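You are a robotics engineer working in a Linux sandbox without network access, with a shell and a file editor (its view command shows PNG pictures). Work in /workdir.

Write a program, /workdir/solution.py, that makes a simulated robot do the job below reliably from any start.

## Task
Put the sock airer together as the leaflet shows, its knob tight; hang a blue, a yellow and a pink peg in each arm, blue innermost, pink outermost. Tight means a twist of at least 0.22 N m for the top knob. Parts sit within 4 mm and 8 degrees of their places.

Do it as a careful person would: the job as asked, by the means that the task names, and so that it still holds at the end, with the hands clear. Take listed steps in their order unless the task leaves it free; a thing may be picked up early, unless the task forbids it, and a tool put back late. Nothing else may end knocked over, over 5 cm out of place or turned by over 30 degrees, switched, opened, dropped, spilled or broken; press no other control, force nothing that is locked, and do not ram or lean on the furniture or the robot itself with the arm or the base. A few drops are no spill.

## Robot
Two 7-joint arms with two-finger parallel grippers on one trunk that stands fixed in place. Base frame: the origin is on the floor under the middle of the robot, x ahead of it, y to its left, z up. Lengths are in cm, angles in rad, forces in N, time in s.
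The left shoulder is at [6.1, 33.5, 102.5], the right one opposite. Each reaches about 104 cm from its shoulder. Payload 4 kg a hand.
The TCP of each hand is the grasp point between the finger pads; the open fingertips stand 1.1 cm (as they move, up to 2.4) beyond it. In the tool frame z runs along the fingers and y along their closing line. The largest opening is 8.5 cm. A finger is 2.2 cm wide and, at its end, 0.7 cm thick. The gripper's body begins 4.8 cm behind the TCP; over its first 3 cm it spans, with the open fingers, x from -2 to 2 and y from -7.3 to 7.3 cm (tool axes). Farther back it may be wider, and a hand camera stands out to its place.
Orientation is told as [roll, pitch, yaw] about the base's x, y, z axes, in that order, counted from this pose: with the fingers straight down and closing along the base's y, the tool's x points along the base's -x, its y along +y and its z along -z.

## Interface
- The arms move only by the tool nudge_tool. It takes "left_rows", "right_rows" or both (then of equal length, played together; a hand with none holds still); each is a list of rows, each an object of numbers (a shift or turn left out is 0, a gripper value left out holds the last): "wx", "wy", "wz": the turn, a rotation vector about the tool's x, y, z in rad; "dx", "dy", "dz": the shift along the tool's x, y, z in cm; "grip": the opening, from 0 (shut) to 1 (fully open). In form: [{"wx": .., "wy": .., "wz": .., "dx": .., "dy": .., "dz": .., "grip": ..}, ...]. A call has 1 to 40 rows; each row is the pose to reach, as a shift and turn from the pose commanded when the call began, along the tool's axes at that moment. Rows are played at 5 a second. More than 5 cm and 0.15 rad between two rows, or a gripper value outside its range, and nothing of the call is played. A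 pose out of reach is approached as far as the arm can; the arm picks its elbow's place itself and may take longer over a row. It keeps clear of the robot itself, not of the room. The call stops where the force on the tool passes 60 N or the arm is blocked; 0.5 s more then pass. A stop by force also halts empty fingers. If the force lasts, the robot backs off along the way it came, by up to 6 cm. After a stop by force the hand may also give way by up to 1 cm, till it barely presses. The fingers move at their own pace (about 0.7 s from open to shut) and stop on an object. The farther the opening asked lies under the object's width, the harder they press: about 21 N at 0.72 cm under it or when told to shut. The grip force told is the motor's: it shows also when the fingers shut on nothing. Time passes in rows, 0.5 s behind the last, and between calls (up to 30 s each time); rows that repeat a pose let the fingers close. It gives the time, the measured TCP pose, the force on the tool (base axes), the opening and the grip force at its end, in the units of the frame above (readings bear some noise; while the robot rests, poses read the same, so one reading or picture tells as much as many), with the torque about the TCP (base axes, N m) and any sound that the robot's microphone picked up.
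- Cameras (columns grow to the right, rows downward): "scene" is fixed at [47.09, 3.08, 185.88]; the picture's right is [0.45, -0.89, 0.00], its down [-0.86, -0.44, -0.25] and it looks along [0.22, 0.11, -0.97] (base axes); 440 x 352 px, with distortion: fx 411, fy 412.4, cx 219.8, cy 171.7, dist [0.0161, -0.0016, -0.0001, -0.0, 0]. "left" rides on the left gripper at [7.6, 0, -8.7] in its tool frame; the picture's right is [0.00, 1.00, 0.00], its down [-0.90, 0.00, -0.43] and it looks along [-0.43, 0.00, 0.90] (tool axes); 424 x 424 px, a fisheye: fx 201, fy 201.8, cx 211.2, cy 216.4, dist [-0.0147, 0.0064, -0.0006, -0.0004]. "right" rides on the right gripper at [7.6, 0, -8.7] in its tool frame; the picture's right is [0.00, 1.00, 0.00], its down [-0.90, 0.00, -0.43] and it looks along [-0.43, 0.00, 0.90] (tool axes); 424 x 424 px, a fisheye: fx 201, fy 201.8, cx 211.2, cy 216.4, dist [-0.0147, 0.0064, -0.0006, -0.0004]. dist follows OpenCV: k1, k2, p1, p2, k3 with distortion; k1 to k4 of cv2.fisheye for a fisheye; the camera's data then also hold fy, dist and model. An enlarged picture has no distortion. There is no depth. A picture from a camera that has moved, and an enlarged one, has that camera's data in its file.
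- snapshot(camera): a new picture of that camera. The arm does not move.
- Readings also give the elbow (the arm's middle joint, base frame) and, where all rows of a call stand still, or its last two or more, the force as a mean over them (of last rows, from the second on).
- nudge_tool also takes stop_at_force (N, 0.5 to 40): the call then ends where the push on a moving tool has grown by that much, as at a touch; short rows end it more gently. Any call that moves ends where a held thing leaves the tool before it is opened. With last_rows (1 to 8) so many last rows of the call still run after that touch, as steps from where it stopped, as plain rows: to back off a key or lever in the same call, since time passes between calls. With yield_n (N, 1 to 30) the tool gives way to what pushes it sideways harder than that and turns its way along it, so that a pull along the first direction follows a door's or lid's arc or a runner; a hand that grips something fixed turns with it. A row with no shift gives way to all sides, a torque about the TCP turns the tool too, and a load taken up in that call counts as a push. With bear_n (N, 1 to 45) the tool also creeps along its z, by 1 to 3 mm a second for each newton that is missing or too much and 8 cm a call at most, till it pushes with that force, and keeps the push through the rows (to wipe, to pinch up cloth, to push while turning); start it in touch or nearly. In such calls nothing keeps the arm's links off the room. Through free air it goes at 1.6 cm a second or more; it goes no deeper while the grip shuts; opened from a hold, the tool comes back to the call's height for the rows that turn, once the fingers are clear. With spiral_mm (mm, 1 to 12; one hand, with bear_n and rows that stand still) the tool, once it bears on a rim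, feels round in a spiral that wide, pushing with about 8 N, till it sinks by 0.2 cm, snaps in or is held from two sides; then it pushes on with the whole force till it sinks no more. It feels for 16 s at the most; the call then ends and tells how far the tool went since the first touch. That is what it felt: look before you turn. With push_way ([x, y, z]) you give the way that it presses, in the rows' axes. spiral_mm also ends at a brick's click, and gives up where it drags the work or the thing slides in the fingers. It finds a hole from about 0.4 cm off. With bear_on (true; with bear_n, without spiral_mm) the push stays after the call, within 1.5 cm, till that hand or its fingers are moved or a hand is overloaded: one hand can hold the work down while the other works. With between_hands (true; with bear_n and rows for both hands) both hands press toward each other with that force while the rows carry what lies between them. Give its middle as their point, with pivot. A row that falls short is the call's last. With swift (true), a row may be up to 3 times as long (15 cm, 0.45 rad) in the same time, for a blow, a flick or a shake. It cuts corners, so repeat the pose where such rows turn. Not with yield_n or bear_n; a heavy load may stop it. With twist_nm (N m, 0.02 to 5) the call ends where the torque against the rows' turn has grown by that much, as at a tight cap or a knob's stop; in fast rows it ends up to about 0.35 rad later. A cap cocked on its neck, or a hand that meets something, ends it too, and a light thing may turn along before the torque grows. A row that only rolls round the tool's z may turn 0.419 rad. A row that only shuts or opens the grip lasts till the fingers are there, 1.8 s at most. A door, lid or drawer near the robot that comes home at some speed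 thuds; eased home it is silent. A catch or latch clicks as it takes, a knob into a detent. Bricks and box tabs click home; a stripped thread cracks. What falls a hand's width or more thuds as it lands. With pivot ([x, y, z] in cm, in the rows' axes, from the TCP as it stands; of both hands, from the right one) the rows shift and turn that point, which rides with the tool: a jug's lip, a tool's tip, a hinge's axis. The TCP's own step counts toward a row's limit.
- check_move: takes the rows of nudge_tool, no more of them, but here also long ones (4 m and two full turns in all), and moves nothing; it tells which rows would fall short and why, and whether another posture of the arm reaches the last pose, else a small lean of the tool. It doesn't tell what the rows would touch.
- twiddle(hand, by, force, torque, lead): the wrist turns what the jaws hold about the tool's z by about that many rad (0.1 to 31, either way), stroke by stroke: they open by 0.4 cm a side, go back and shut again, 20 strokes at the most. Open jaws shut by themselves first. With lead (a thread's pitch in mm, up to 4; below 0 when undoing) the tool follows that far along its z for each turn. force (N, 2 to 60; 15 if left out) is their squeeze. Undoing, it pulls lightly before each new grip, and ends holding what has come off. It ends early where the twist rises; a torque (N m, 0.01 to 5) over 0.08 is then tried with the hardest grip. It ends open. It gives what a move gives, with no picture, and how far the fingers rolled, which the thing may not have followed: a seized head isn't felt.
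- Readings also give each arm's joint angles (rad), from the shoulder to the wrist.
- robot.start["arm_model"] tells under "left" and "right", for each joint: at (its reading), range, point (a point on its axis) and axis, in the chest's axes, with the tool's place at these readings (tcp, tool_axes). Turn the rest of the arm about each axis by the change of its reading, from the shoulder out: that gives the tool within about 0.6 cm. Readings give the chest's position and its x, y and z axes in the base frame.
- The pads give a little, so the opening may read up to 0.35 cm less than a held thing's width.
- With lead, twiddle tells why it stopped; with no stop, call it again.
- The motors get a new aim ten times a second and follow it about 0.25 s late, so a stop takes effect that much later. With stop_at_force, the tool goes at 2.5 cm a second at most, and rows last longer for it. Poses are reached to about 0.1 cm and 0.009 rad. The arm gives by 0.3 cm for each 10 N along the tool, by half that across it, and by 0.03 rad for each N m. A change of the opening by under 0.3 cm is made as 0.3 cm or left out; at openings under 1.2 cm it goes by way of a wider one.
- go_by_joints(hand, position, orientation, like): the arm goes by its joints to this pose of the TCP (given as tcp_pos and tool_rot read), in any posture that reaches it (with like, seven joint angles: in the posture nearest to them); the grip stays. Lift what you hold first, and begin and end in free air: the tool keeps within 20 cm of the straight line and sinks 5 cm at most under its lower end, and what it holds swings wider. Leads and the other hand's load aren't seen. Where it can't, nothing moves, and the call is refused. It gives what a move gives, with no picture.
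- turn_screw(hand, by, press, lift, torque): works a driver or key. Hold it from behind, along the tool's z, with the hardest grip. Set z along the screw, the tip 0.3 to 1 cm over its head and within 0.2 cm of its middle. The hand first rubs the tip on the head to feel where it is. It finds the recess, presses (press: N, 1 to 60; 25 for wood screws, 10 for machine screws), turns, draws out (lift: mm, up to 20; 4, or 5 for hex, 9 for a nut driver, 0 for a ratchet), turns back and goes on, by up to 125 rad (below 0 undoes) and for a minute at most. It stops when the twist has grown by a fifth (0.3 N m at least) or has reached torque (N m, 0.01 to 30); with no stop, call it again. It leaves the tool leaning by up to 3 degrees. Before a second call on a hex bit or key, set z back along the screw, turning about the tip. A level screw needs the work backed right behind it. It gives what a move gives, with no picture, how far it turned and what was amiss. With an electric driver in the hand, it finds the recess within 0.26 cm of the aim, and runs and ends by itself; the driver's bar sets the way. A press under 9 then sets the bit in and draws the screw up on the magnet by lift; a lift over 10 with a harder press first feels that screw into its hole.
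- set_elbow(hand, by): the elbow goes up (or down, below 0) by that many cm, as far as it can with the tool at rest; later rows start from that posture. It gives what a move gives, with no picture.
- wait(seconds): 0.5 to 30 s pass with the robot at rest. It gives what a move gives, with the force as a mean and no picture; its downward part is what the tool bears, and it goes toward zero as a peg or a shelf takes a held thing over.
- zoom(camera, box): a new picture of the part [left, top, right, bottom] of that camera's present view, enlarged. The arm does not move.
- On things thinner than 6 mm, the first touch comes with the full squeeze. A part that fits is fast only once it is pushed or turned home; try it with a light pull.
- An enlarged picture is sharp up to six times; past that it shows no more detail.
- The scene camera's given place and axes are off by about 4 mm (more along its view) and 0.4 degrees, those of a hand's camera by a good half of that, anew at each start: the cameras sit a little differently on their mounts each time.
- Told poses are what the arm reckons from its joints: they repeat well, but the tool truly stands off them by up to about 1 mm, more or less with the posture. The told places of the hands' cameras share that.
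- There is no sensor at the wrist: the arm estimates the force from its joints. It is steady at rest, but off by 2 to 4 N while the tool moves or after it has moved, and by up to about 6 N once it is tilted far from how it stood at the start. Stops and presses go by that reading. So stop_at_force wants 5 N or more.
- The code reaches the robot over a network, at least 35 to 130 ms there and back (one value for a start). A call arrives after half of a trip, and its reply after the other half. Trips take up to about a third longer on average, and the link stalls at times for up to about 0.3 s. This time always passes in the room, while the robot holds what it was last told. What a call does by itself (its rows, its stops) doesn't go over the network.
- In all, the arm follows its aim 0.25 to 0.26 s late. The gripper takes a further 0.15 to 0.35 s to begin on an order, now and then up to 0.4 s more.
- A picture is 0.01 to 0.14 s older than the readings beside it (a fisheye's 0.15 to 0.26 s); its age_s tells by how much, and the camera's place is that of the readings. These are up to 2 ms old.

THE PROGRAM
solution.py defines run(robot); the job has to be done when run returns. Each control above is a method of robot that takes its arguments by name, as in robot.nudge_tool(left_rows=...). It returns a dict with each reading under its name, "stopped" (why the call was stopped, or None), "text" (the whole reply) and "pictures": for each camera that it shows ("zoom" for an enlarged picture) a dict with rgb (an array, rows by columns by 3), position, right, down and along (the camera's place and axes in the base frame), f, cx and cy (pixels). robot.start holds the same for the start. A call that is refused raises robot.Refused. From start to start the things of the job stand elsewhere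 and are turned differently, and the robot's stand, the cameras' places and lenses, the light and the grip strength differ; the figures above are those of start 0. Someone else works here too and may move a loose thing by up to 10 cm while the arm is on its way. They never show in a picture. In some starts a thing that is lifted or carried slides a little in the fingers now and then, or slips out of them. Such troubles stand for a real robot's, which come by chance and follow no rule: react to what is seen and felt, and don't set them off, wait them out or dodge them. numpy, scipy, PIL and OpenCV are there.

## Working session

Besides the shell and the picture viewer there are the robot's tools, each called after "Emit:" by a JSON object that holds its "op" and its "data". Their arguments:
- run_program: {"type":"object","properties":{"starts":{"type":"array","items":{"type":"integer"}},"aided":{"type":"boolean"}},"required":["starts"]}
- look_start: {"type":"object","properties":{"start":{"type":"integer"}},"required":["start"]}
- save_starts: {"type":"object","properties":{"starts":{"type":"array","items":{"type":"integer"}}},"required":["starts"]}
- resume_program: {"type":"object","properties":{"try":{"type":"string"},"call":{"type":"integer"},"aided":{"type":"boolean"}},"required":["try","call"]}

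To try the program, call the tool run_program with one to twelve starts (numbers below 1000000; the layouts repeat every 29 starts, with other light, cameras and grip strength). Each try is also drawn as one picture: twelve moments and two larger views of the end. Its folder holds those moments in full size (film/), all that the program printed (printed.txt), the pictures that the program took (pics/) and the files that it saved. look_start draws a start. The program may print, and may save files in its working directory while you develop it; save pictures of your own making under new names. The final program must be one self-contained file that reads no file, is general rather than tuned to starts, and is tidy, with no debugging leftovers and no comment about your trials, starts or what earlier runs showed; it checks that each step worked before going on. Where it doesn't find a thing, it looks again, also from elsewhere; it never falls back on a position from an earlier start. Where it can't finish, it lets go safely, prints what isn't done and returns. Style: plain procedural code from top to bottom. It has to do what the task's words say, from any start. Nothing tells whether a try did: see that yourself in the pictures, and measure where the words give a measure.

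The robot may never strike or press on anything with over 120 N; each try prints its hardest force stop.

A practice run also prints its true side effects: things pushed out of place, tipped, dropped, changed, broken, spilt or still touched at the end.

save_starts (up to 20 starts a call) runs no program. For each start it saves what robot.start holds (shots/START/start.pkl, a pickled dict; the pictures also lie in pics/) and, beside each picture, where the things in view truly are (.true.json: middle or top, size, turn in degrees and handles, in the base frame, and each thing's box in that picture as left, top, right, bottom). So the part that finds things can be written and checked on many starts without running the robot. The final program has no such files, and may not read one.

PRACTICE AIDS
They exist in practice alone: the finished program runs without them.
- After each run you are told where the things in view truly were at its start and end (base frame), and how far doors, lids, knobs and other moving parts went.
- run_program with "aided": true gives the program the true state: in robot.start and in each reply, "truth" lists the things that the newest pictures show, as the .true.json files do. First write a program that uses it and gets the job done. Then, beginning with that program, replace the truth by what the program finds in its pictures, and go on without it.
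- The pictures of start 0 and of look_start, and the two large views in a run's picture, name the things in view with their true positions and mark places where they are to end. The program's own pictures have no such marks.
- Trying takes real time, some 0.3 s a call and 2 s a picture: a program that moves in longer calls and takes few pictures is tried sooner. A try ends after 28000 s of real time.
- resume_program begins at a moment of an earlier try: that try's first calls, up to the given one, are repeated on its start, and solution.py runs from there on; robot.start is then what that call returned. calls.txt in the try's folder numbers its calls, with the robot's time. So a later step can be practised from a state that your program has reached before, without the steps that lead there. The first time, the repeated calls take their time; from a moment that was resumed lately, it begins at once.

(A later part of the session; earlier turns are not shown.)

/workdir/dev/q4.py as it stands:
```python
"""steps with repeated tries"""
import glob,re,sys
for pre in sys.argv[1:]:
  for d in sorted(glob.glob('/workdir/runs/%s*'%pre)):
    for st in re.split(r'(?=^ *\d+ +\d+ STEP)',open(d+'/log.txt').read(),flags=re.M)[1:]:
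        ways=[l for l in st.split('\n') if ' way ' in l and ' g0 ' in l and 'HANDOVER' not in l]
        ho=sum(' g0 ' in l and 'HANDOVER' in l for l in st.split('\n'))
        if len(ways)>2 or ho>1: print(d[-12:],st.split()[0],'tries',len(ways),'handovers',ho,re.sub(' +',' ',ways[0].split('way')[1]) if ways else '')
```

Emit:
{"op": "run_program", "data": {"starts": [311,312,313,314,315,316,317,318,319,320,321,322]}}

```text
start 311: the program ran to its end; ended at 1389 s after 743 calls; force stops 0; side effects: none; picture: runs/049_start311/film.png
truly, at the start (base frame, cm): airer foot middle [73.1, 11.3, 74.6], turned 175.0 degrees; square post middle [79.2, 40.8, 81.8], turned -90.0 degrees; square hub middle [80.2, -10.5, 74.0], turned -76.0 degrees; slotted arm middle [69.2, 45.5, 74.7], turned 168.0 degrees; slotted arm middle [68.6, 31.7, 73.0], turned -57.0 degrees; slotted arm middle [68.7, -26.2, 73.4], turned -15.0 degrees; slotted arm middle [70.7, -14.4, 74.7], turned -86.0 degrees; pink airer peg middle [56.6, 56.5, 75.9], turned -90.0 degrees; blue airer peg middle [56.6, 52.3, 75.9], turned -90.0 degrees; yellow airer peg middle [56.5, 48.1, 75.9], turned -90.0 degrees; yellow airer peg middle [56.5, 43.9, 75.9], turned -90.0 degrees; pink airer peg middle [56.5, 39.7, 75.9], turned -90.0 degrees; blue airer peg middle [56.5, 35.5, 75.9], turned -90.0 degrees; yellow airer peg middle [57.2, -7.5, 75.9], turned -86.0 degrees; pink airer peg middle [57.5, -11.7, 75.9], turned -86.0 degrees; blue airer peg middle [57.8, -15.9, 75.9], turned -86.0 degrees
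truly, at the end (base frame, cm): airer foot middle [62.7, 14.4, 74.6], turned -178.0 degrees; square post middle [62.7, 14.4, 83.1], turned -88.0 degrees; square hub middle [62.7, 14.4, 88.8], turned -89.0 degrees; slotted arm middle [62.6, 22.4, 89.3], turned 90.0 degrees; slotted arm middle [62.8, 6.4, 89.3], turned -89.0 degrees; slotted arm middle [70.7, 14.4, 89.3], turned 0.0 degrees; slotted arm middle [54.6, 14.3, 89.3], turned -179.0 degrees; pink airer peg middle [49.5, 14.2, 89.1], turned -180.0 degrees; blue airer peg middle [62.7, 20.6, 89.1], turned 90.0 degrees; yellow airer peg middle [62.6, 24.1, 89.1], turned 91.0 degrees; yellow airer peg middle [53.0, 14.2, 89.1], turned -179.0 degrees; pink airer peg middle [62.6, 27.6, 89.1], turned 90.0 degrees; blue airer peg middle [56.5, 14.3, 89.1], turned 180.0 degrees; yellow airer peg middle [72.4, 14.4, 89.1], turned 0.0 degrees; pink airer peg middle [75.9, 14.4, 89.2], turned 1.0 degrees; blue airer peg middle [68.9, 14.4, 89.1], turned 0.0 degrees
Trying again: the hub left the right hand.
The sock airer is complete.

start 312: the program ran to its end; ended at 1385 s after 722 calls; force stops 0; side effects: none; picture: runs/049_start312/film.png
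truly, at the start (base frame, cm): airer foot middle [72.7, 9.7, 74.6], turned 133.0 degrees; square post middle [81.4, 41.6, 81.8], turned -84.0 degrees; square hub middle [80.0, -10.4, 74.0], turned -76.0 degrees; slotted arm middle [63.6, 45.9, 74.7], turned 82.0 degrees; slotted arm middle [71.0, 48.4, 74.7], turned -84.0 degrees; slotted arm middle [65.1, -14.7, 74.7], turned -86.0 degrees; slotted arm middle [71.2, -26.3, 73.1], turned -92.0 degrees; pink airer peg middle [57.3, 54.7, 75.9], turned -84.0 degrees; blue airer peg middle [57.7, 50.6, 75.9], turned -84.0 degrees; yellow airer peg middle [58.1, 46.4, 75.9], turned -84.0 degrees; yellow airer peg middle [58.5, 42.2, 75.9], turned -84.0 degrees; pink airer peg middle [59.0, 38.0, 75.9], turned -84.0 degrees; blue airer peg middle [59.4, 33.8, 75.9], turned -84.0 degrees; yellow airer peg middle [57.1, -7.5, 75.9], turned -86.0 degrees; pink airer peg middle [57.4, -11.7, 75.9], turned -86.0 degrees; blue airer peg middle [57.7, -15.9, 75.9], turned -86.0 degrees
truly, at the end (base frame, cm): airer foot middle [63.1, 13.4, 74.6], turned 95.0 degrees; square post middle [63.0, 13.4, 83.1], turned -85.0 degrees; square hub middle [63.0, 13.4, 88.8], turned -86.0 degrees; slotted arm middle [62.6, 21.4, 89.3], turned 93.0 degrees; slotted arm middle [55.0, 12.8, 89.3], turned -176.0 degrees; slotted arm middle [63.8, 5.4, 89.3], turned -85.0 degrees; slotted arm middle [71.1, 14.0, 89.3], turned 4.0 degrees; pink airer peg middle [62.4, 26.6, 89.1], turned 93.0 degrees; blue airer peg middle [56.9, 13.0, 89.1], turned -176.0 degrees; yellow airer peg middle [72.8, 14.1, 89.1], turned -176.0 degrees; yellow airer peg middle [62.5, 23.1, 89.1], turned 94.0 degrees; pink airer peg middle [49.9, 12.4, 89.1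], turned -176.0 degrees; blue airer peg middle [62.7, 19.6, 89.2], turned 94.0 degrees; yellow airer peg middle [53.4, 12.7, 89.1], turned 4.0 degrees; pink airer peg middle [76.2, 14.3, 89.1], turned 4.0 degrees; blue airer peg middle [69.2, 13.8, 89.1], turned 4.0 degrees
The sock airer is complete.

start 313: the program ran to its end; ended at 1438 s after 750 calls; force stops 0; side effects: none; picture: runs/049_start313/film.png
truly, at the start (base frame, cm): airer foot middle [63.3, 13.4, 74.6], turned 101.0 degrees; square post middle [78.9, 36.8, 81.8], turned -99.0 degrees; square hub middle [81.0, -13.1, 74.0], turned -81.0 degrees; slotted arm middle [60.3, 38.5, 74.3], turned 93.0 degrees; slotted arm middle [66.1, 58.0, 73.3], turned 71.0 degrees; slotted arm middle [65.7, -16.1, 74.7], turned -91.0 degrees; slotted arm middle [72.0, -21.5, 74.3], turned -94.0 degrees; pink airer peg middle [58.8, 55.5, 75.9], turned -99.0 degrees; blue airer peg middle [58.2, 51.3, 75.9], turned -99.0 degrees; yellow airer peg middle [57.5, 47.2, 75.9], turned -99.0 degrees; yellow airer peg middle [56.9, 43.0, 75.9], turned -99.0 degrees; pink airer peg middle [56.3, 38.9, 75.9], turned -99.0 degrees; blue airer peg middle [55.7, 34.7, 75.9], turned -99.0 degrees; yellow airer peg middle [58.3, -8.2, 75.9], turned -91.0 degrees; pink airer peg middle [58.3, -12.4, 75.9], turned -91.0 degrees; blue airer peg middle [58.2, -16.6, 75.9], turned -91.0 degrees
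truly, at the end (base frame, cm): airer foot middle [63.3, 13.4, 74.6], turned 101.0 degrees; square post middle [63.3, 13.4, 83.1], turned -79.0 degrees; square hub middle [63.3, 13.4, 88.8], turned -79.0 degrees; slotted arm middle [71.2, 14.9, 89.3], turned 11.0 degrees; slotted arm middle [61.9, 21.3, 89.3], turned 99.0 degrees; slotted arm middle [64.8, 5.5, 89.3], turned -79.0 degrees; slotted arm middle [55.4, 11.9, 89.3], turned -169.0 degrees; pink airer peg middle [61.1, 26.5, 89.1], turned 100.0 degrees; blue airer peg middle [62.2, 19.5, 89.1], turned 100.0 degrees; yellow airer peg middle [61.6, 23.0, 89.2], turned 100.0 degrees; yellow airer peg middle [53.8, 11.6, 89.1], turned -169.0 degrees; pink airer peg middle [50.3, 10.9, 89.1], turned -169.0 degrees; blue airer peg middle [57.2, 12.3, 89.1], turned -169.0 degrees; yellow airer peg middle [72.8, 15.2, 89.1], turned 11.0 degrees; pink airer peg middle [76.3, 15.9, 89.1], turned 11.0 degrees; blue airer peg middle [69.4, 14.6, 89.1], turned 10.0 degrees
The sock airer is complete.

start 314: the program ran to its end; ended at 1363 s after 707 calls; force stops 0; side effects: none; picture: runs/049_start314/film.png
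truly, at the start (base frame, cm): airer foot middle [70.9, 17.3, 74.6], turned 157.0 degrees; square post middle [81.6, 41.0, 81.8], turned -90.0 degrees; square hub middle [80.8, -12.5, 74.0], turned -80.0 degrees; slotted arm middle [66.4, 48.8, 74.7], turned -90.0 degrees; slotted arm middle [71.6, 44.9, 74.7], turned 88.0 degrees; slotted arm middle [65.6, -15.7, 74.7], turned -90.0 degrees; slotted arm middle [71.2, -18.5, 74.7], turned 81.0 degrees; pink airer peg middle [58.9, 56.5, 75.9], turned -90.0 degrees; blue airer peg middle [58.9, 52.3, 75.9], turned -90.0 degrees; yellow airer peg middle [58.9, 48.1, 75.9], turned -90.0 degrees; yellow airer peg middle [58.9, 43.9, 75.9], turned -90.0 degrees; pink airer peg middle [58.9, 39.7, 75.9], turned -90.0 degrees; blue airer peg middle [58.8, 35.5, 75.9], turned -90.0 degrees; yellow airer peg middle [58.1, -8.0, 75.9], turned -90.0 degrees; pink airer peg middle [58.1, -12.2, 75.9], turned -90.0 degrees; blue airer peg middle [58.1, -16.4, 75.9], turned -90.0 degrees
truly, at the end (base frame, cm): airer foot middle [61.7, 13.8, 74.6], turned 180.0 degrees; square post middle [61.8, 13.8, 83.2], turned -90.0 degrees; square hub middle [61.8, 13.8, 88.8], turned -91.0 degrees; slotted arm middle [53.8, 14.0, 89.3], turned 179.0 degrees; slotted arm middle [62.0, 21.9, 89.3], turned 88.0 degrees; slotted arm middle [61.6, 5.8, 89.3], turned -91.0 degrees; slotted arm middle [69.8, 13.6, 89.3], turned -1.0 degrees; pink airer peg middle [62.1, 27.1, 89.1], turned 88.0 degrees; blue airer peg middle [62.0, 20.0, 89.1], turned 88.0 degrees; yellow airer peg middle [71.5, 13.6, 89.1], turned 178.0 degrees; yellow airer peg middle [62.1, 23.6, 89.1], turned 88.0 degrees; pink airer peg middle [48.6, 14.1, 89.2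], turned 178.0 degrees; blue airer peg middle [55.6, 14.0, 89.1], turned 178.0 degrees; yellow airer peg middle [52.1, 14.1, 89.2], turned -1.0 degrees; pink airer peg middle [74.9, 13.5, 89.1], turned -2.0 degrees; blue airer peg middle [68.0, 13.7, 89.1], turned -2.0 degrees
The sock airer is complete.

start 315: the program ran to its end; ended at 1470 s after 910 calls; force stops 0; side effects: none; picture: runs/049_start315/film.png
truly, at the start (base frame, cm): airer foot middle [68.8, 15.5, 74.6], turned 45.0 degrees; square post middle [80.6, 44.1, 81.8], turned -89.0 degrees; square hub middle [80.8, -7.5, 74.0], turned -80.0 degrees; slotted arm middle [64.9, 36.2, 73.0], turned -81.0 degrees; slotted arm middle [70.8, 51.8, 74.7], turned -89.0 degrees; slotted arm middle [65.3, -16.7, 74.1], turned -63.0 degrees; slotted arm middle [73.1, -19.5, 74.5], turned 98.0 degrees; pink airer peg middle [57.8, 59.4, 75.9], turned -89.0 degrees; blue airer peg middle [57.8, 55.2, 75.9], turned -89.0 degrees; yellow airer peg middle [57.9, 51.0, 75.9], turned -89.0 degrees; yellow airer peg middle [57.9, 46.8, 75.9], turned -89.0 degrees; pink airer peg middle [57.9, 42.6, 75.9], turned -89.0 degrees; blue airer peg middle [58.0, 38.4, 75.9], turned -89.0 degrees; yellow airer peg middle [58.1, -3.0, 75.9], turned -90.0 degrees; pink airer peg middle [58.1, -7.2, 75.9], turned -90.0 degrees; blue airer peg middle [58.1, -11.4, 75.9], turned -90.0 degrees
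truly, at the end (base frame, cm): airer foot middle [68.8, 15.5, 74.6], turned 45.0 degrees; square post middle [68.8, 15.5, 83.1], turned -135.0 degrees; square hub middle [68.8, 15.5, 89.6], turned 45.0 degrees; slotted arm middle [70.2, 16.9, 87.1], turned 45.0 degrees; slotted arm middle [61.2, 2.4, 73.9], turned -160.0 degrees; slotted arm middle [67.3, 35.5, 73.0], turned -120.0 degrees; slotted arm middle [81.3, -13.2, 73.4], turned -121.0 degrees; pink airer peg middle [57.8, 59.4, 75.9], turned -89.0 degrees; blue airer peg middle [57.8, 55.2, 75.9], turned -89.0 degrees; yellow airer peg middle [57.9, 51.0, 75.9], turned -89.0 degrees; yellow airer peg middle [57.9, 46.8, 75.9], turned -89.0 degrees; pink airer peg middle [57.9, 42.6, 75.9], turned -89.0 degrees; blue airer peg middle [58.0, 38.4, 75.9], turned -89.0 degrees; yellow airer peg middle [63.4, -4.2, 73.9], turned 171.0 degrees; pink airer peg middle [59.0, -7.5, 76.0], turned -91.0 degrees; blue airer peg middle [58.7, -11.4, 75.9], turned -91.0 degrees
Trying again: the arm has to be taken anew.
Trying again: the hub is not in its place.
Trying again: the hub is not in its place.
Trying again: the hub is not in its place.
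Trying again: the hub is not in its place.
Trying again: the post is not in its place.
Trying again: the hub is not in its place.
Trying again: the hub is not in its place.
Trying again: the hub is not where it was.
Trying again: the hub is not where it was.
Trying again: the hub is not where it was.
Trying again: the hub is not where it was.
Not done: hub, arm, arm, arm, arm, knob, blue peg, blue peg, blue peg, blue peg, yellow peg, yellow peg, yellow peg, yellow peg, pink peg, pink peg, pink peg, pink peg

start 316: the program ran to its end; ended at 1247 s after 663 calls; force stops 0; side effects: none; picture: runs/049_start316/film.png
truly, at the start (base frame, cm): airer foot middle [48.2, 50.9, 74.6], turned -179.0 degrees; square post middle [41.6, 78.4, 81.8], turned -49.0 degrees; square hub middle [76.6, 44.7, 74.0], turned -35.0 degrees; slotted arm middle [24.9, 84.0, 74.1], turned -99.0 degrees; slotted arm middle [38.8, 70.7, 73.4], turned 38.0 degrees; slotted arm middle [68.1, 31.7, 74.7], turned -45.0 degrees; slotted arm middle [72.0, 35.6, 74.7], turned -45.0 degrees; pink airer peg middle [14.3, 75.4, 75.9], turned -49.0 degrees; blue airer peg middle [17.0, 72.2, 75.9], turned -49.0 degrees; yellow airer peg middle [19.7, 69.0, 75.9], turned -49.0 degrees; yellow airer peg middle [22.5, 65.8, 75.9], turned -49.0 degrees; pink airer peg middle [25.2, 62.6, 75.9], turned -49.0 degrees; blue airer peg middle [28.0, 59.4, 75.9], turned -49.0 degrees; yellow airer peg middle [57.4, 31.9, 75.9], turned -45.0 degrees; pink airer peg middle [60.3, 28.9, 75.9], turned -45.0 degrees; blue airer peg middle [63.3, 25.9, 75.9], turned -45.0 degrees
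truly, at the end (base frame, cm): airer foot middle [53.9, 56.2, 74.6], turned 163.0 degrees; square post middle [53.8, 56.2, 83.1], turned -107.0 degrees; square hub middle [53.8, 56.2, 88.8], turned -19.0 degrees; slotted arm middle [46.2, 58.8, 89.3], turned 161.0 degrees; slotted arm middle [61.5, 53.7, 89.3], turned -18.0 degrees; slotted arm middle [56.5, 63.8, 89.3], turned 71.0 degrees; slotted arm middle [51.3, 48.6, 89.3], turned -108.0 degrees; pink airer peg middle [58.2, 68.7, 89.1], turned -109.0 degrees; blue airer peg middle [55.9, 62.1, 89.1], turned -109.0 degrees; yellow airer peg middle [57.1, 65.4, 89.1], turned -109.0 degrees; yellow airer peg middle [44.7, 59.4, 89.1], turned 161.0 degrees; pink airer peg middle [49.7, 43.7, 89.1], turned -109.0 degrees; blue airer peg middle [48.0, 58.2, 89.1], turned 161.0 degrees; yellow airer peg middle [63.1, 53.1, 89.2], turned -18.0 degrees; pink airer peg middle [66.4, 52.0, 89.2], turned -18.0 degrees; blue airer peg middle [51.9, 50.3, 89.1], turned 70.0 degrees
The sock airer is complete.

start 317: the program ran to its end; ended at 1763 s after 993 calls; force stops 0; side effects: none; picture: runs/049_start317/film.png
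truly, at the start (base frame, cm): airer foot middle [63.6, -50.2, 74.6], turned 50.0 degrees; square post middle [80.1, -34.1, 81.8], turned -135.0 degrees; square hub middle [44.9, -66.3, 74.0], turned -37.0 degrees; slotted arm middle [85.6, -13.4, 72.9], turned -65.0 degrees; slotted arm middle [67.7, -32.6, 72.9], turned -3.0 degrees; slotted arm middle [33.7, -61.1, 74.7], turned -137.0 degrees; slotted arm middle [33.3, -73.6, 74.3], turned 32.0 degrees; pink airer peg middle [75.0, -7.1, 75.9], turned -135.0 degrees; blue airer peg middle [72.1, -10.1, 75.9], turned -135.0 degrees; yellow airer peg middle [69.1, -13.1, 75.9], turned -135.0 degrees; yellow airer peg middle [66.1, -16.0, 75.9], turned -135.0 degrees; pink airer peg middle [63.2, -19.0, 75.9], turned -135.0 degrees; blue airer peg middle [60.2, -22.0, 75.9], turned -135.0 degrees; yellow airer peg middle [34.2, -50.4, 75.9], turned -137.0 degrees; pink airer peg middle [31.1, -53.3, 75.9], turned -137.0 degrees; blue airer peg middle [28.1, -56.1, 75.9], turned -137.0 degrees
truly, at the end (base frame, cm): airer foot middle [63.6, -50.2, 74.6], turned 50.0 degrees; square post middle [63.6, -50.3, 83.1], turned -40.0 degrees; square hub middle [63.6, -50.3, 88.8], turned -41.0 degrees; slotted arm middle [58.3, -56.3, 89.3], turned -131.0 degrees; slotted arm middle [69.7, -55.5, 89.3], turned -41.0 degrees; slotted arm middle [57.5, -45.0, 89.3], turned 139.0 degrees; slotted arm middle [68.8, -44.2, 89.3], turned 49.0 degrees; pink airer peg middle [73.6, -58.9, 89.2], turned 140.0 degrees; blue airer peg middle [68.3, -54.3, 89.1], turned 139.0 degrees; yellow airer peg middle [71.0, -56.6, 89.1], turned -41.0 degrees; yellow airer peg middle [69.9, -42.9, 89.1], turned -131.0 degrees; pink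 airer peg middle [55.0, -60.3, 89.1], turned -131.0 degrees; blue airer peg middle [67.6, -45.6, 89.1], turned -132.0 degrees; yellow airer peg middle [56.3, -43.8, 89.1], turned 139.0 degrees; pink airer peg middle [72.2, -40.4, 89.1], turned 49.0 degrees; blue airer peg middle [59.6, -54.9, 89.1], turned 49.0 degrees
Trying again: the post is not where it was.
Trying again: the right hand did not get hold of the arm.
Trying again: the blue peg left the right hand.
Trying again: the yellow peg left the right hand.
The sock airer is complete.

start 318: the program ran to its end; ended at 1813 s after 985 calls; force stops 0; side effects: none; picture: runs/049_start318/film.png
truly, at the start (base frame, cm): airer foot middle [73.8, 9.8, 74.6], turned -119.0 degrees; square post middle [85.8, 37.5, 81.8], turned -90.0 degrees; square hub middle [86.4, -11.0, 74.0], turned -76.0 degrees; slotted arm middle [58.4, 30.2, 72.9], turned 79.0 degrees; slotted arm middle [79.0, 32.0, 73.0], turned -94.0 degrees; slotted arm middle [68.0, -22.5, 73.4], turned -85.0 degrees; slotted arm middle [91.4, -24.5, 73.1], turned 51.0 degrees; pink airer peg middle [63.1, 53.0, 75.9], turned -90.0 degrees; blue airer peg middle [63.1, 48.8, 75.9], turned -90.0 degrees; yellow airer peg middle [63.1, 44.6, 75.9], turned -90.0 degrees; yellow airer peg middle [63.1, 40.4, 75.9], turned -90.0 degrees; pink airer peg middle [63.1, 36.2, 75.9], turned -90.0 degrees; blue airer peg middle [63.1, 32.0, 75.9], turned -90.0 degrees; yellow airer peg middle [63.5, -8.1, 75.9], turned -86.0 degrees; pink airer peg middle [63.8, -12.3, 75.9], turned -86.0 degrees; blue airer peg middle [64.1, -16.5, 75.9], turned -86.0 degrees
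truly, at the end (base frame, cm): airer foot middle [66.9, 12.2, 74.6], turned -88.0 degrees; square post middle [66.9, 12.3, 83.2], turned -88.0 degrees; square hub middle [66.9, 12.3, 88.8], turned -89.0 degrees; slotted arm middle [58.9, 12.3, 89.3], turned 180.0 degrees; slotted arm middle [67.0, 4.2, 89.3], turned -89.0 degrees; slotted arm middle [74.9, 12.3, 89.3], turned 0.0 degrees; slotted arm middle [66.9, 20.3, 89.3], turned 90.0 degrees; pink airer peg middle [53.7, 12.2, 89.1], turned -180.0 degrees; blue airer peg middle [66.9, 18.5, 89.1], turned -90.0 degrees; yellow airer peg middle [66.9, 22.0, 89.1], turned 90.0 degrees; yellow airer peg middle [76.6, 12.3, 89.1], turned 0.0 degrees; pink airer peg middle [66.9, 25.4, 89.1], turned 90.0 degrees; blue airer peg middle [60.7, 12.3, 89.1], turned -1.0 degrees; yellow airer peg middle [57.2, 12.3, 89.1], turned 180.0 degrees; pink airer peg middle [67.1, -1.0, 89.2], turned -90.0 degrees; blue airer peg middle [73.1, 12.3, 89.1], turned 0.0 degrees
Trying again: the arm left the left hand.
Trying again: the arm left the left hand.
Trying again: the hub is not in its place.
Trying again: the arm is not where it was.
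Trying again: the blue peg left the left hand.
The sock airer is complete.

start 319: the program ran to its end; ended at 1675 s after 926 calls; force stops 0; side effects: none; picture: runs/049_start319/film.png
truly, at the start (base frame, cm): airer foot middle [71.9, 19.2, 74.6], turned 10.0 degrees; square post middle [83.2, 40.9, 81.8], turned -87.0 degrees; square hub middle [78.1, -11.8, 74.0], turned -5.0 degrees; slotted arm middle [67.6, 47.9, 74.7], turned -87.0 degrees; slotted arm middle [73.1, 48.2, 74.7], turned -87.0 degrees; slotted arm middle [71.1, -14.5, 74.7], turned -100.0 degrees; slotted arm middle [72.5, -30.1, 73.3], turned -148.0 degrees; pink airer peg middle [59.7, 55.2, 75.9], turned -87.0 degrees; blue airer peg middle [59.9, 51.0, 75.9], turned -87.0 degrees; yellow airer peg middle [60.2, 46.8, 75.9], turned -87.0 degrees; yellow airer peg middle [60.4, 42.6, 75.9], turned -87.0 degrees; pink airer peg middle [60.6, 38.4, 75.9], turned -87.0 degrees; blue airer peg middle [60.8, 34.2, 75.9], turned -87.0 degrees; yellow airer peg middle [60.0, -7.4, 75.9], turned -90.0 degrees; pink airer peg middle [60.0, -11.6, 75.9], turned -90.0 degrees; blue airer peg middle [60.0, -15.8, 75.9], turned -90.0 degrees
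truly, at the end (base frame, cm): airer foot middle [63.2, 13.5, 74.6], turned 1.0 degrees; square post middle [63.2, 13.5, 83.1], turned -89.0 degrees; square hub middle [63.2, 13.5, 88.8], turned 0.0 degrees; slotted arm middle [63.2, 21.6, 89.3], turned 90.0 degrees; slotted arm middle [71.2, 13.5, 89.3], turned 0.0 degrees; slotted arm middle [63.3, 5.5, 89.3], turned -89.0 degrees; slotted arm middle [55.2, 13.5, 89.3], turned 180.0 degrees; pink airer peg middle [50.0, 13.5, 89.1], turned 179.0 degrees; blue airer peg middle [57.0, 13.5, 89.1], turned 180.0 degrees; yellow airer peg middle [73.0, 13.5, 89.1], turned 180.0 degrees; yellow airer peg middle [63.3, 23.2, 89.1], turned 90.0 degrees; pink airer peg middle [63.2, 26.7, 89.1], turned 90.0 degrees; blue airer peg middle [63.3, 19.7, 89.1], turned 90.0 degrees; yellow airer peg middle [53.5, 13.5, 89.1], turned -1.0 degrees; pink airer peg middle [76.5, 13.5, 89.1], turned 0.0 degrees; blue airer peg middle [69.4, 13.5, 89.1], turned 0.0 degrees
Trying again: the arm left the left hand.
Trying again: no hand can take the arm.
Trying again: no hand can take the arm.
Trying again: no hand can take the arm.
Trying again: no hand can take the arm.
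The sock airer is complete.

start 320: the program ran to its end; ended at 1355 s after 703 calls; force stops 0; side effects: none; picture: runs/049_start320/film.png
truly, at the start (base frame, cm): airer foot middle [78.5, 14.6, 74.6], turned -59.0 degrees; square post middle [83.0, 41.6, 81.8], turned -80.0 degrees; square hub middle [80.3, -11.8, 74.0], turned -82.0 degrees; slotted arm middle [66.7, 46.5, 74.7], turned -80.0 degrees; slotted arm middle [74.1, 45.3, 74.7], turned 85.0 degrees; slotted arm middle [65.0, -14.4, 74.7], turned -92.0 degrees; slotted arm middle [70.5, -14.6, 74.7], turned -92.0 degrees; pink airer peg middle [57.9, 52.7, 75.9], turned -80.0 degrees; blue airer peg middle [58.7, 48.6, 75.9], turned -80.0 degrees; yellow airer peg middle [59.4, 44.4, 75.9], turned -80.0 degrees; yellow airer peg middle [60.2, 40.3, 75.9], turned -80.0 degrees; pink airer peg middle [60.9, 36.2, 75.9], turned -80.0 degrees; blue airer peg middle [61.7, 32.0, 75.9], turned -80.0 degrees; yellow airer peg middle [57.8, -6.3, 75.9], turned -92.0 degrees; pink airer peg middle [57.6, -10.5, 75.9], turned -92.0 degrees; blue airer peg middle [57.4, -14.7, 75.9], turned -92.0 degrees
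truly, at the end (base frame, cm): airer foot middle [61.6, 13.0, 74.6], turned -86.0 degrees; square post middle [61.6, 12.9, 83.1], turned -86.0 degrees; square hub middle [61.6, 13.0, 88.8], turned -87.0 degrees; slotted arm middle [69.6, 13.4, 89.3], turned 3.0 degrees; slotted arm middle [61.3, 21.0, 89.3], turned 92.0 degrees; slotted arm middle [62.1, 4.9, 89.3], turned -86.0 degrees; slotted arm middle [53.6, 12.5, 89.3], turned -177.0 degrees; pink airer peg middle [61.1, 26.2, 89.1], turned 93.0 degrees; blue airer peg middle [55.4, 12.6, 89.1], turned -177.0 degrees; yellow airer peg middle [61.2, 22.6, 89.1], turned 92.0 degrees; yellow airer peg middle [71.3, 13.5, 89.1], turned 3.0 degrees; pink airer peg middle [48.4, 12.2, 89.1], turned -177.0 degrees; blue airer peg middle [61.4, 19.2, 89.1], turned 92.0 degrees; yellow airer peg middle [51.9, 12.4, 89.1], turned 3.0 degrees; pink airer peg middle [74.8, 13.6, 89.1], turned 3.0 degrees; blue airer peg middle [67.8, 13.3, 89.1], turned 3.0 degrees
The sock airer is complete.

start 321: the program ran to its end; ended at 1306 s after 728 calls; force stops 0; side effects: none; picture: runs/049_start321/film.png
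truly, at the start (base frame, cm): airer foot middle [67.0, 12.6, 74.6], turned -79.0 degrees; square post middle [79.8, 38.3, 81.8], turned -90.0 degrees; square hub middle [80.8, -12.5, 74.0], turned -80.0 degrees; slotted arm middle [69.0, 49.4, 74.7], turned 144.0 degrees; slotted arm middle [72.8, 36.7, 73.4], turned 56.0 degrees; slotted arm middle [65.6, -15.7, 74.7], turned -90.0 degrees; slotted arm middle [82.5, -28.8, 72.9], turned -168.0 degrees; pink airer peg middle [57.2, 53.9, 75.9], turned -90.0 degrees; blue airer peg middle [57.2, 49.7, 75.9], turned -90.0 degrees; yellow airer peg middle [57.1, 45.5, 75.9], turned -90.0 degrees; yellow airer peg middle [57.1, 41.3, 75.9], turned -90.0 degrees; pink airer peg middle [57.1, 37.1, 75.9], turned -90.0 degrees; blue airer peg middle [57.1, 32.9, 75.9], turned -90.0 degrees; yellow airer peg middle [58.1, -8.0, 75.9], turned -90.0 degrees; pink airer peg middle [58.1, -12.2, 75.9], turned -90.0 degrees; blue airer peg middle [58.1, -16.4, 75.9], turned -90.0 degrees
truly, at the end (base frame, cm): airer foot middle [67.0, 12.6, 74.6], turned -79.0 degrees; square post middle [67.0, 12.6, 83.1], turned -79.0 degrees; square hub middle [67.0, 12.6, 88.8], turned -79.0 degrees; slotted arm middle [65.5, 20.5, 89.3], turned 100.0 degrees; slotted arm middle [74.9, 14.0, 89.3], turned 11.0 degrees; slotted arm middle [68.4, 4.7, 89.3], turned -80.0 degrees; slotted arm middle [59.1, 11.1, 89.3], turned -169.0 degrees; pink airer peg middle [54.0, 10.1, 89.1], turned -169.0 degrees; blue airer peg middle [65.9, 18.7, 89.1], turned 101.0 degrees; yellow airer peg middle [65.3, 22.1, 89.1], turned 101.0 degrees; yellow airer peg middle [68.8, 3.0, 89.1], turned -80.0 degrees; pink airer peg middle [64.6, 25.6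, 89.1], turned 101.0 degrees; blue airer peg middle [60.9, 11.4, 89.1], turned -171.0 degrees; yellow airer peg middle [57.5, 10.7, 89.1], turned 11.0 degrees; pink airer peg middle [69.4, -0.5, 89.1], turned -80.0 degrees; blue airer peg middle [73.1, 13.7, 89.2], turned 11.0 degrees
Trying again: the hub is not where it was.
The sock airer is complete.

start 322: the program ran to its end; ended at 1542 s after 870 calls; force stops 0; side effects: none; picture: runs/049_start322/film.png
truly, at the start (base frame, cm): airer foot middle [57.3, -42.4, 74.6], turned 45.0 degrees; square post middle [83.1, -32.7, 81.8], turned -133.0 degrees; square hub middle [44.7, -68.8, 74.0], turned -125.0 degrees; slotted arm middle [70.4, -6.6, 73.0], turned -145.0 degrees; slotted arm middle [78.2, -25.5, 74.0], turned -145.0 degrees; slotted arm middle [24.3, -69.8, 72.9], turned 49.0 degrees; slotted arm middle [35.6, -64.3, 74.7], turned -135.0 degrees; pink airer peg middle [77.0, -5.9, 75.9], turned -133.0 degrees; blue airer peg middle [74.2, -9.0, 75.9], turned -133.0 degrees; yellow airer peg middle [71.3, -12.0, 75.9], turned -133.0 degrees; yellow airer peg middle [68.4, -15.1, 75.9], turned -133.0 degrees; pink airer peg middle [65.6, -18.2, 75.9], turned -133.0 degrees; blue airer peg middle [62.7, -21.3, 75.9], turned -133.0 degrees; yellow airer peg middle [31.8, -49.6, 75.9], turned -135.0 degrees; pink airer peg middle [28.8, -52.6, 75.9], turned -135.0 degrees; blue airer peg middle [25.9, -55.6, 75.9], turned -135.0 degrees
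truly, at the end (base frame, cm): airer foot middle [57.3, -42.4, 74.6], turned 45.0 degrees; square post middle [57.3, -42.4, 83.1], turned 135.0 degrees; square hub middle [57.3, -42.4, 88.8], turned -137.0 degrees; slotted arm middle [51.4, -47.9, 89.3], turned -137.0 degrees; slotted arm middle [62.8, -48.3, 89.3], turned -46.0 degrees; slotted arm middle [51.8, -36.5, 89.3], turned 133.0 degrees; slotted arm middle [63.2, -37.0, 89.3], turned 43.0 degrees; pink airer peg middle [66.4, -52.0, 89.2], turned 133.0 degrees; blue airer peg middle [61.6, -46.9, 89.1], turned 134.0 degrees; yellow airer peg middle [50.7, -35.3, 89.1], turned 133.0 degrees; yellow airer peg middle [64.4, -35.8, 89.2], turned -137.0 degrees; pink airer peg middle [48.3, -32.7, 89.1], turned 133.0 degrees; blue airer peg middle [53.1, -37.9, 89.1], turned 133.0 degrees; yellow airer peg middle [64.0, -49.5, 89.2], turned 134.0 degrees; pink airer peg middle [47.7, -51.4, 89.1], turned -137.0 degrees; blue airer peg middle [52.8, -46.7, 89.1], turned 43.0 degrees
Trying again: the knob left the right hand.
Trying again: the yellow peg left the right hand.
Trying again: the right hand did not get where it was sent.
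The sock airer is complete.
```

```bash
cd /workdir; rm -rf runs/049*/pics; grep -n "PRINT\|STEP" runs/049_start315/log.txt | cut -c1-90 | head -30; python dev/q4.py 049
```

```text
9:  54     84 STEP 0 foot 1 real 564 cpu 110
10:  54     84 STEP 1 post 1 real 565 cpu 110
28:  81    144 STEP 2 hub 1 real 641 cpu 116
49: 112    200 STEP 3 arm 4 real 730 cpu 123
71: 143    257 STEP 4 arm 3 real 822 cpu 132
94: 171    307 STEP 5 arm 2 real 903 cpu 140
196: 318    541 PRINT Trying again: the arm has to be taken anew.
198: 346    546 STEP 6 arm 2 real 1378 cpu 189
209: 364    603 PRINT Trying again: the hub is not in its place.
211: 394    612 STEP 7 arm 2 real 1485 cpu 211
214: 397    636 PRINT Trying again: the hub is not in its place.
217: 432    660 STEP 8 arm 2 real 1640 cpu 269
238: 465    755 PRINT Trying again: the hub is not in its place.
245: 503    794 STEP 9 hub 1 real 1977 cpu 412
315: 598    988 PRINT Trying again: the hub is not in its place.
317: 626    996 STEP 10 hub 1 real 2332 cpu 449
320: 631   1035 PRINT Trying again: the post is not in its place.
322: 661   1045 STEP 11 hub 1 real 2405 cpu 471
337: 692   1133 PRINT Trying again: the hub is not in its place.
339: 720   1141 STEP 12 hub 1 real 2558 cpu 494
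352: 752   1232 PRINT Trying again: the hub is not in its place.
354: 782   1242 STEP 13 hub 1 real 2739 cpu 536
357: 790   1288 PRINT Trying again: the hub is not where it was.
360: 827   1331 STEP 14 hub 1 real 2853 cpu 573
363: 832   1348 PRINT Trying again: the hub is not where it was.
365: 862   1359 STEP 15 hub 1 real 2917 cpu 605
368: 868   1400 PRINT Trying again: the hub is not where it was.
370: 896   1410 STEP 16 hub 1 real 2992 cpu 631
377: 907   1455 PRINT Trying again: the hub is not where it was.
378: 910   1470 PRINT Not done: hub, arm, arm, arm, arm, knob, blue peg, blue peg, blue pe
049_start315 171 tries 8 handovers 1  arm left cost 3.9 g0 at [-4.38 -0.13 1.78] z [ 0.51 0.08 -0.86] y [ 0. -1. -0.09] hold 0.5
049_start317 205 tries 1 handovers 2  arm right cost 1.1 g0 at [-5.2 0.01 2.3 ] z [-0.01 0. -1. ] y [0. 1. 0.] hold 0.8
049_start317 580 tries 1 handovers 2  blue peg right cost 1.8 g0 at [-1.99 -0.01 0.86] z [ 0.87 -0. -0.49] y [ 0. 1. -0.] hold 0.9
049_start322 188 tries 1 handovers 2  arm right cost 2.4 g0 at [-5.23 0.05 2.12] z [ 0.01 -0.02 -1. ] y [ 0. 1. -0.02] hold 0.4
049_start322 663 tries 1 handovers 2  yellow peg right cost 0.4 g0 at [ 0.06 -0.01 1.29] z [-0. 0. -1.] y [ 0. -1. -0.] hold 0.2
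```

View /workdir/runs/049_start315/film.png

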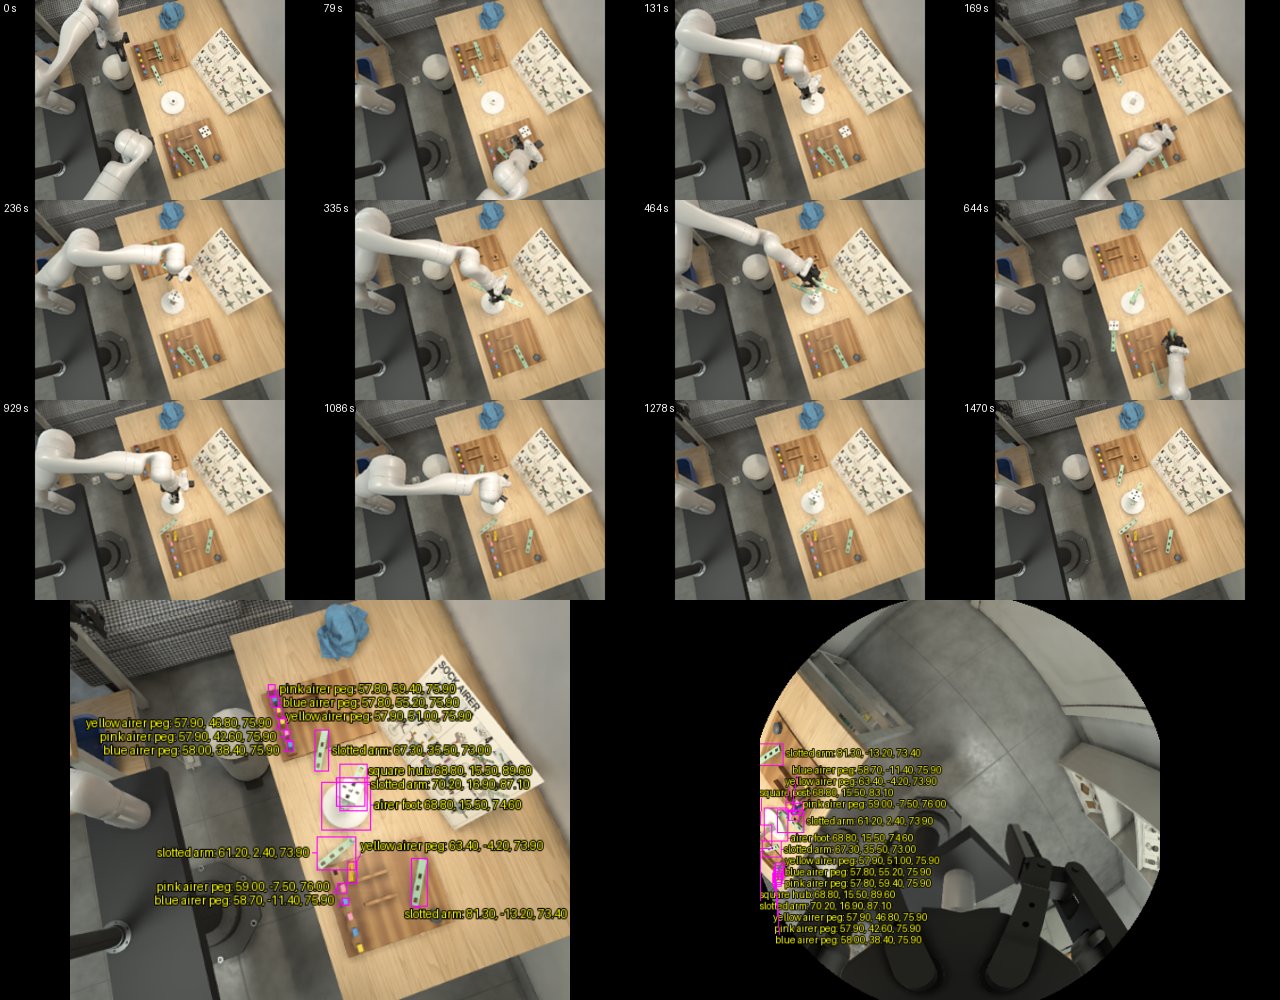

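```bash
cd /workdir; dev/lg 049_start315 171 465 135 | grep -v "host left q0.[6-9]"
```

```text
 171 307 v41 seated left q0.81 e18.0 arm#19 [63.23 21.45 89.12] y134.4 t1.4
 171 307 rise 0.00
 171 307 STEP 5 arm 2 real 903 cpu 140
 171 307 way arm left cost 4.7 g351 at [-4.37 0. 1.85] z [0.5 0. -0.87] y [-0. -1. -0.] hold 0.5
 174 314 v42 loose left q0.84 e23.3 arm#18 [65.25 -16.68 74.14] y-63.6 t14.5
 176 320 press None left [0.07 -0.04 -0.08] F [0.7 0.6 0.2] 
 177 320 v43 loose left q0.87 e24.4 arm#18 [65.17 -16.75 74.2] y-63.6 t14.3
 180 324 v44 load left q0.81 e22.7 arm#18 [65.15 -16.68 76.24] y-63.5 t14.4
 180 324 way arm left cost 3.9 g0 at [-4.38 -0.13 1.78] z [0.51 0.08 -0.86] y [0. -1. -0.09] hold 0.5
 184 332 v46 load left q0.81 e21.7 arm#18 [74.34 17.49 92.61] y-45.7 t0.5
 187 337 v47 load left q0.82 e22.0 arm#18 [74.43 10.01 92.61] y-45.2 t0.5
 191 344 press None left [0.09 -0.04 0.6] F [-0.1 1.6 1.6] off seat [0.14 -0.1 1.88]
 192 344 v48 load left q0.82 e22.6 arm#18 [74.5 9.95 91.18] y-45.7 t0.6
 193 346 way arm left cost 3.9 g0 at [-4.41 -0.14 1.79] z [0.52 0.08 -0.85] y [0. -1. -0.09] hold 0.5
 197 351 v50 load left q0.83 e22.5 arm#18 [74.3 17.53 92.59] y-45.7 t1.0
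 200 356 v51 load left q0.81 e21.8 arm#18 [74.44 10.08 92.6] y-44.9 t1.0
 204 362 press None left [0.14 -0.09 0.58] F [0.9 2.1 1.4] off seat [0.05 -0.02 1.8]
 205 362 v52 load left q0.81 e21.8 arm#18 [74.44 10.12 90.98] y-44.8 t2.8
 205 362 moved in hand [0.03 -0. -0.03] [-0.03 -2.65 0.05] op 2.21
 206 365 way arm left cost 3.9 g0 at [-4.49 -0.13 1.73] z [0.56 0.08 -0.83] y [0. -1. -0.09] hold 0.5
 210 369 v54 load left q0.84 e22.8 arm#18 [74.42 17.55 92.67] y-44.8 t0.8
 213 374 v55 load left q0.83 e22.7 arm#18 [74.43 10.07 92.66] y-44.6 t1.0
 218 382 press None left [0.12 -0.1 0.59] F [-0.7 2.3 2.7] off seat [0.16 -0.23 1.78]
 219 382 v56 load left q0.81 e21.9 arm#18 [74.61 9.9 91.02] y-44.6 t1.3
 220 384 way arm left cost 4.1 g0 at [-4.51 -0.13 1.72] z [0.57 0.08 -0.82] y [0. -1. -0.09] hold 0.5
 224 389 v58 load left q0.85 e23.1 arm#18 [74.45 17.61 92.58] y-45.0 t0.5
 227 394 v59 load left q0.84 e23.2 arm#18 [74.55 10.07 92.62] y-44.4 t0.9
 232 401 press None left [0.1 -0.06 0.6] F [0. 2.5 1.3] off seat [0.19 0.06 1.84]
 233 401 v60 load left q0.79 e20.7 arm#18 [74.74 10.18 91.06] y-44.2 t1.0
 234 404 way arm left cost 4.3 g0 at [-4.54 -0.13 1.69] z [0.59 0.07 -0.8] y [0. -1. -0.09] hold 0.5
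 238 408 v62 load left q0.87 e24.1 arm#18 [74.52 17.62 92.63] y-44.4 t0.6
 241 413 v63 load left q0.81 e21.7 arm#18 [74.47 10.09 92.63] y-44.4 t0.7
 246 421 press None left [0.09 -0.1 0.41] F [1.9 1.3 1.] off seat [-0.06 -0.14 1.67]
 247 421 v64 load left q0.80 e21.2 arm#18 [74.41 10.02 90.77] y-44.1 t3.6
 247 421 moved in hand [0.03 -0. -0.01] [0. -3.35 -0.01] op 2.21
 248 423 way arm left cost 4.9 g0 at [-4.61 -0.12 1.59] z [0.64 0.07 -0.77] y [0. -1. -0.09] hold 0.4
 252 428 v66 load left q0.87 e23.8 arm#18 [74.49 17.62 92.59] y-44.4 t0.7
 255 433 v67 load left q0.83 e22.2 arm#18 [74.53 10.07 92.61] y-44.3 t0.8
 260 440 press None left [0.04 -0.08 0.5] F [1.2 3.2 2.] off seat [0.11 -0.23 1.75]
 261 440 v68 load left q0.83 e22.1 arm#18 [74.61 9.9 91.03] y-44.9 t1.2
 262 443 way arm left cost 5.2 g0 at [-4.63 -0.11 1.52] z [0.65 0.07 -0.75] y [0. -1. -0.09] hold 0.4
 266 448 v70 load left q0.84 e22.5 arm#18 [74.57 17.54 92.6] y-44.5 t0.4
 269 453 v71 load left q0.80 e21.0 arm#18 [74.53 10.07 92.67] y-44.3 t0.9
 271 457 press None left [0.08 -0.08 0.56] F [1.2 1.9 0.5] off seat [0.03 0.1 1.84]
 272 457 v72 load left q0.84 e22.4 arm#18 [74.57 10.25 90.98] y-44.2 t2.6
 272 457 moved in hand [0.02 -0. -0.01] [-0.03 -2.8 0.03] op 2.21
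 273 459 way arm left cost 5.8 g0 at [-4.7 -0.11 1.43] z [0.69 0.07 -0.72] y [0. -1. -0.09] hold 0.4
 277 464 v74 load left q0.85 e22.8 arm#18 [74.56 17.59 92.62] y-44.3 t0.5
 280 468 v75 load left q0.83 e22.0 arm#18 [74.51 10.11 92.73] y-44.3 t0.6
 284 475 press None left [-0.02 -0.03 0.12] F [2. 2.7 1.9] off seat [-0.12 -0.21 1.34]
 285 475 v76 load left q0.82 e21.6 arm#18 [74.41 9.89 90.67] y-44.3 t0.6
 286 478 press None left [0.31 -0.31 2.11] F [1.9 0.9 2.6] off seat [0.24 -0.5 0.81]
 287 478 v77 load left q0.82 e20.3 arm#18 [74.65 9.78 89.69] y-43.5 t7.2
 287 478 moved in hand [0.04 -0.01 -0.06] [-0.01 -8.39 0.01] op 2.21
 289 482 press None left [0.2 -0.11 2.44] F [1.8 1.1 3.2] off seat [0.42 -0.55 0.13]
 290 482 v78 load left q0.84 e21.2 arm#18 [74.82 9.68 89.46] y-43.7 t10.1
 294 488 way arm left cost 13.1 HANDOVER g0 at [-4.85 -0.08 1.1] z [0.8 0.06 -0.59] y [0. -1. -0.09] hold 0.3
 297 493 v79 load left q0.78 e19.1 arm#18 [70.04 5.65 92.83] y-43.8 t23.5
 299 501 ! nudge_tool right None thud [67.49, -2.2, 91.29] F [3.7, -2.4, -3.9] M [0.51, -0.4, 0.08]
 301 502 v80 load right q0.81 e11.9 arm#18 [69.96 5.82 93.] y-43.5 t24.2
 305 509 press None left [0.05 -0.08 -0.06] F [4.4 -2.6 -5.1] 
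 306 509 v81 load right q0.75 e11.6 arm#18 [70. 5.86 93.04] y-44.3 t24.7
 306 509 moved in hand [0.01 -0.14 -0.02] [-0.22 -0.04 1.55] op 1.76
 312 522 v82 load right q0.66 e11.6 arm#18 [69.91 5.79 93.01] y-42.9 t24.0
 316 538 press None left [0.05 0.01 0.01] F [1.4 0.9 -0.3] off seat [-7.33 -37.76 -16.33]
 318 541 PRINT Trying again: the arm has to be taken anew.
 346 546 survey s83 scene cpu 21 missing ['yellow peg']
 346 546 STEP 6 arm 2 real 1378 cpu 189
 346 546 way arm right cost 4.8 g242 at [-3.43 0. 1.85] z [-0.5 0. -0.87] y [0. 1. 0.] hold 0.5
 350 579 v84 loose right q0.92 e25.8 arm#17 [73.08 -19.45 74.49] y98.3 t2.6
 350 579 way arm right cost 5.4 g242 at [-3.43 0. 1.85] z [-0.5 0. -0.87] y [0. 1. 0.] hold 0.5
 353 583 v85 loose right q0.91 e25.5 arm#17 [73.07 -19.47 74.47] y98.2 t2.5
 357 591 press None left [-0.04 0.01 0.02] F [1.9 -2.2 -2.] 
 358 591 v86 loose right q0.80 e11.3 arm#17 [73.24 -19.49 74.66] y98.3 t8.6
 361 596 v87 load right q0.58 e6.3 arm#17 [73.23 -19.43 76.83] y98.0 t8.6
 361 596 way arm right cost 4.8 g0 at [-3.53 -0.21 1.64] z [-0.5 0.13 -0.86] y [0. 0.99 0.15] hold 0.4
 364 603 v88 host right q0.17 e-7.1 hub#4 [68.5 15.51 88.8] y-43.2 t0.0
 364 603 PRINT Trying again: the hub is not in its place.
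 394 612 survey s89 scene cpu 15 missing []
 394 612 STEP 7 arm 2 real 1485 cpu 211
 394 612 way arm right cost 4.8 g0 at [-3.53 -0.21 1.64] z [-0.5 0.13 -0.86] y [0. 0.99 0.15] hold 0.4
 397 636 v90 host right q0.14 e-7.2 hub#4 [68.78 15.49 88.8] y-42.6 t0.2
 397 636 PRINT Trying again: the hub is not in its place.
 402 650 press None left [0.03 0.02 0.03] F [2. -1.1 -1.7] off seat [17.5 -22.83 -15.83]
 432 660 survey s91 scene cpu 54 missing ['yellow peg']
 432 660 STEP 8 arm 2 real 1640 cpu 269
 432 660 way arm right cost 7.2 HANDOVER g1459 at [0.98 -2.17 0.] z [-0.5 0.87 0.] y [-0. -0. -1.] hold 0.2
 436 702 v92 loose right q0.88 e13.1 arm#18 [68.18 -27.54 73.94] y90.0 t90.0
 440 709 press None left [-0.04 0. -0.08] F [-1.2 -0.3 -2.7] 
 441 709 v93 loose right q0.85 e11.3 arm#18 [68.15 -27.51 73.94] y89.9 t90.0
 444 714 v94 load right q0.80 e9.4 arm#18 [68.21 -27.51 76.21] y89.8 t90.2
 444 714 way arm right cost 6.9 HANDOVER g0 at [0.91 -2.17 0.01] z [-0.49 0.87 -0.] y [0. -0. -1.] hold 0.2
 447 722 v95 load right q0.74 e7.8 arm#18 [70.01 -6.22 92.88] y-80.3 t22.4
 450 730 v96 load left q0.82 e19.0 arm#18 [70.11 -6.21 92.93] y-81.7 t22.5
 454 738 press None left [-0.01 0.03 0.04] F [0.8 2.8 0.4] 
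 455 738 v97 load left q0.79 e14.5 arm#18 [70.09 -6.18 92.89] y-81.7 t22.6
 461 750 v98 load left q0.74 e15.2 arm#18 [70.05 -6.29 92.95] y-81.9 t22.4
 462 750 v99 tenon left q0.51 e2.8 arm#18 [70.03 -6.3 92.95] y-81.9 t22.3
 462 750 rolled by -1.3
 462 750 way arm left cost 0.9 g0 at [-5.24 -0.05 2.23] z [-0. 0.01 -1.] y [0. 1. 0.01] hold 0.6
 465 755 v100 host left q0.18 e-5.9 hub#4 [68.64 15.66 88.8] y-42.2 t0.1
 465 755 PRINT Trying again: the hub is not in its place.
```

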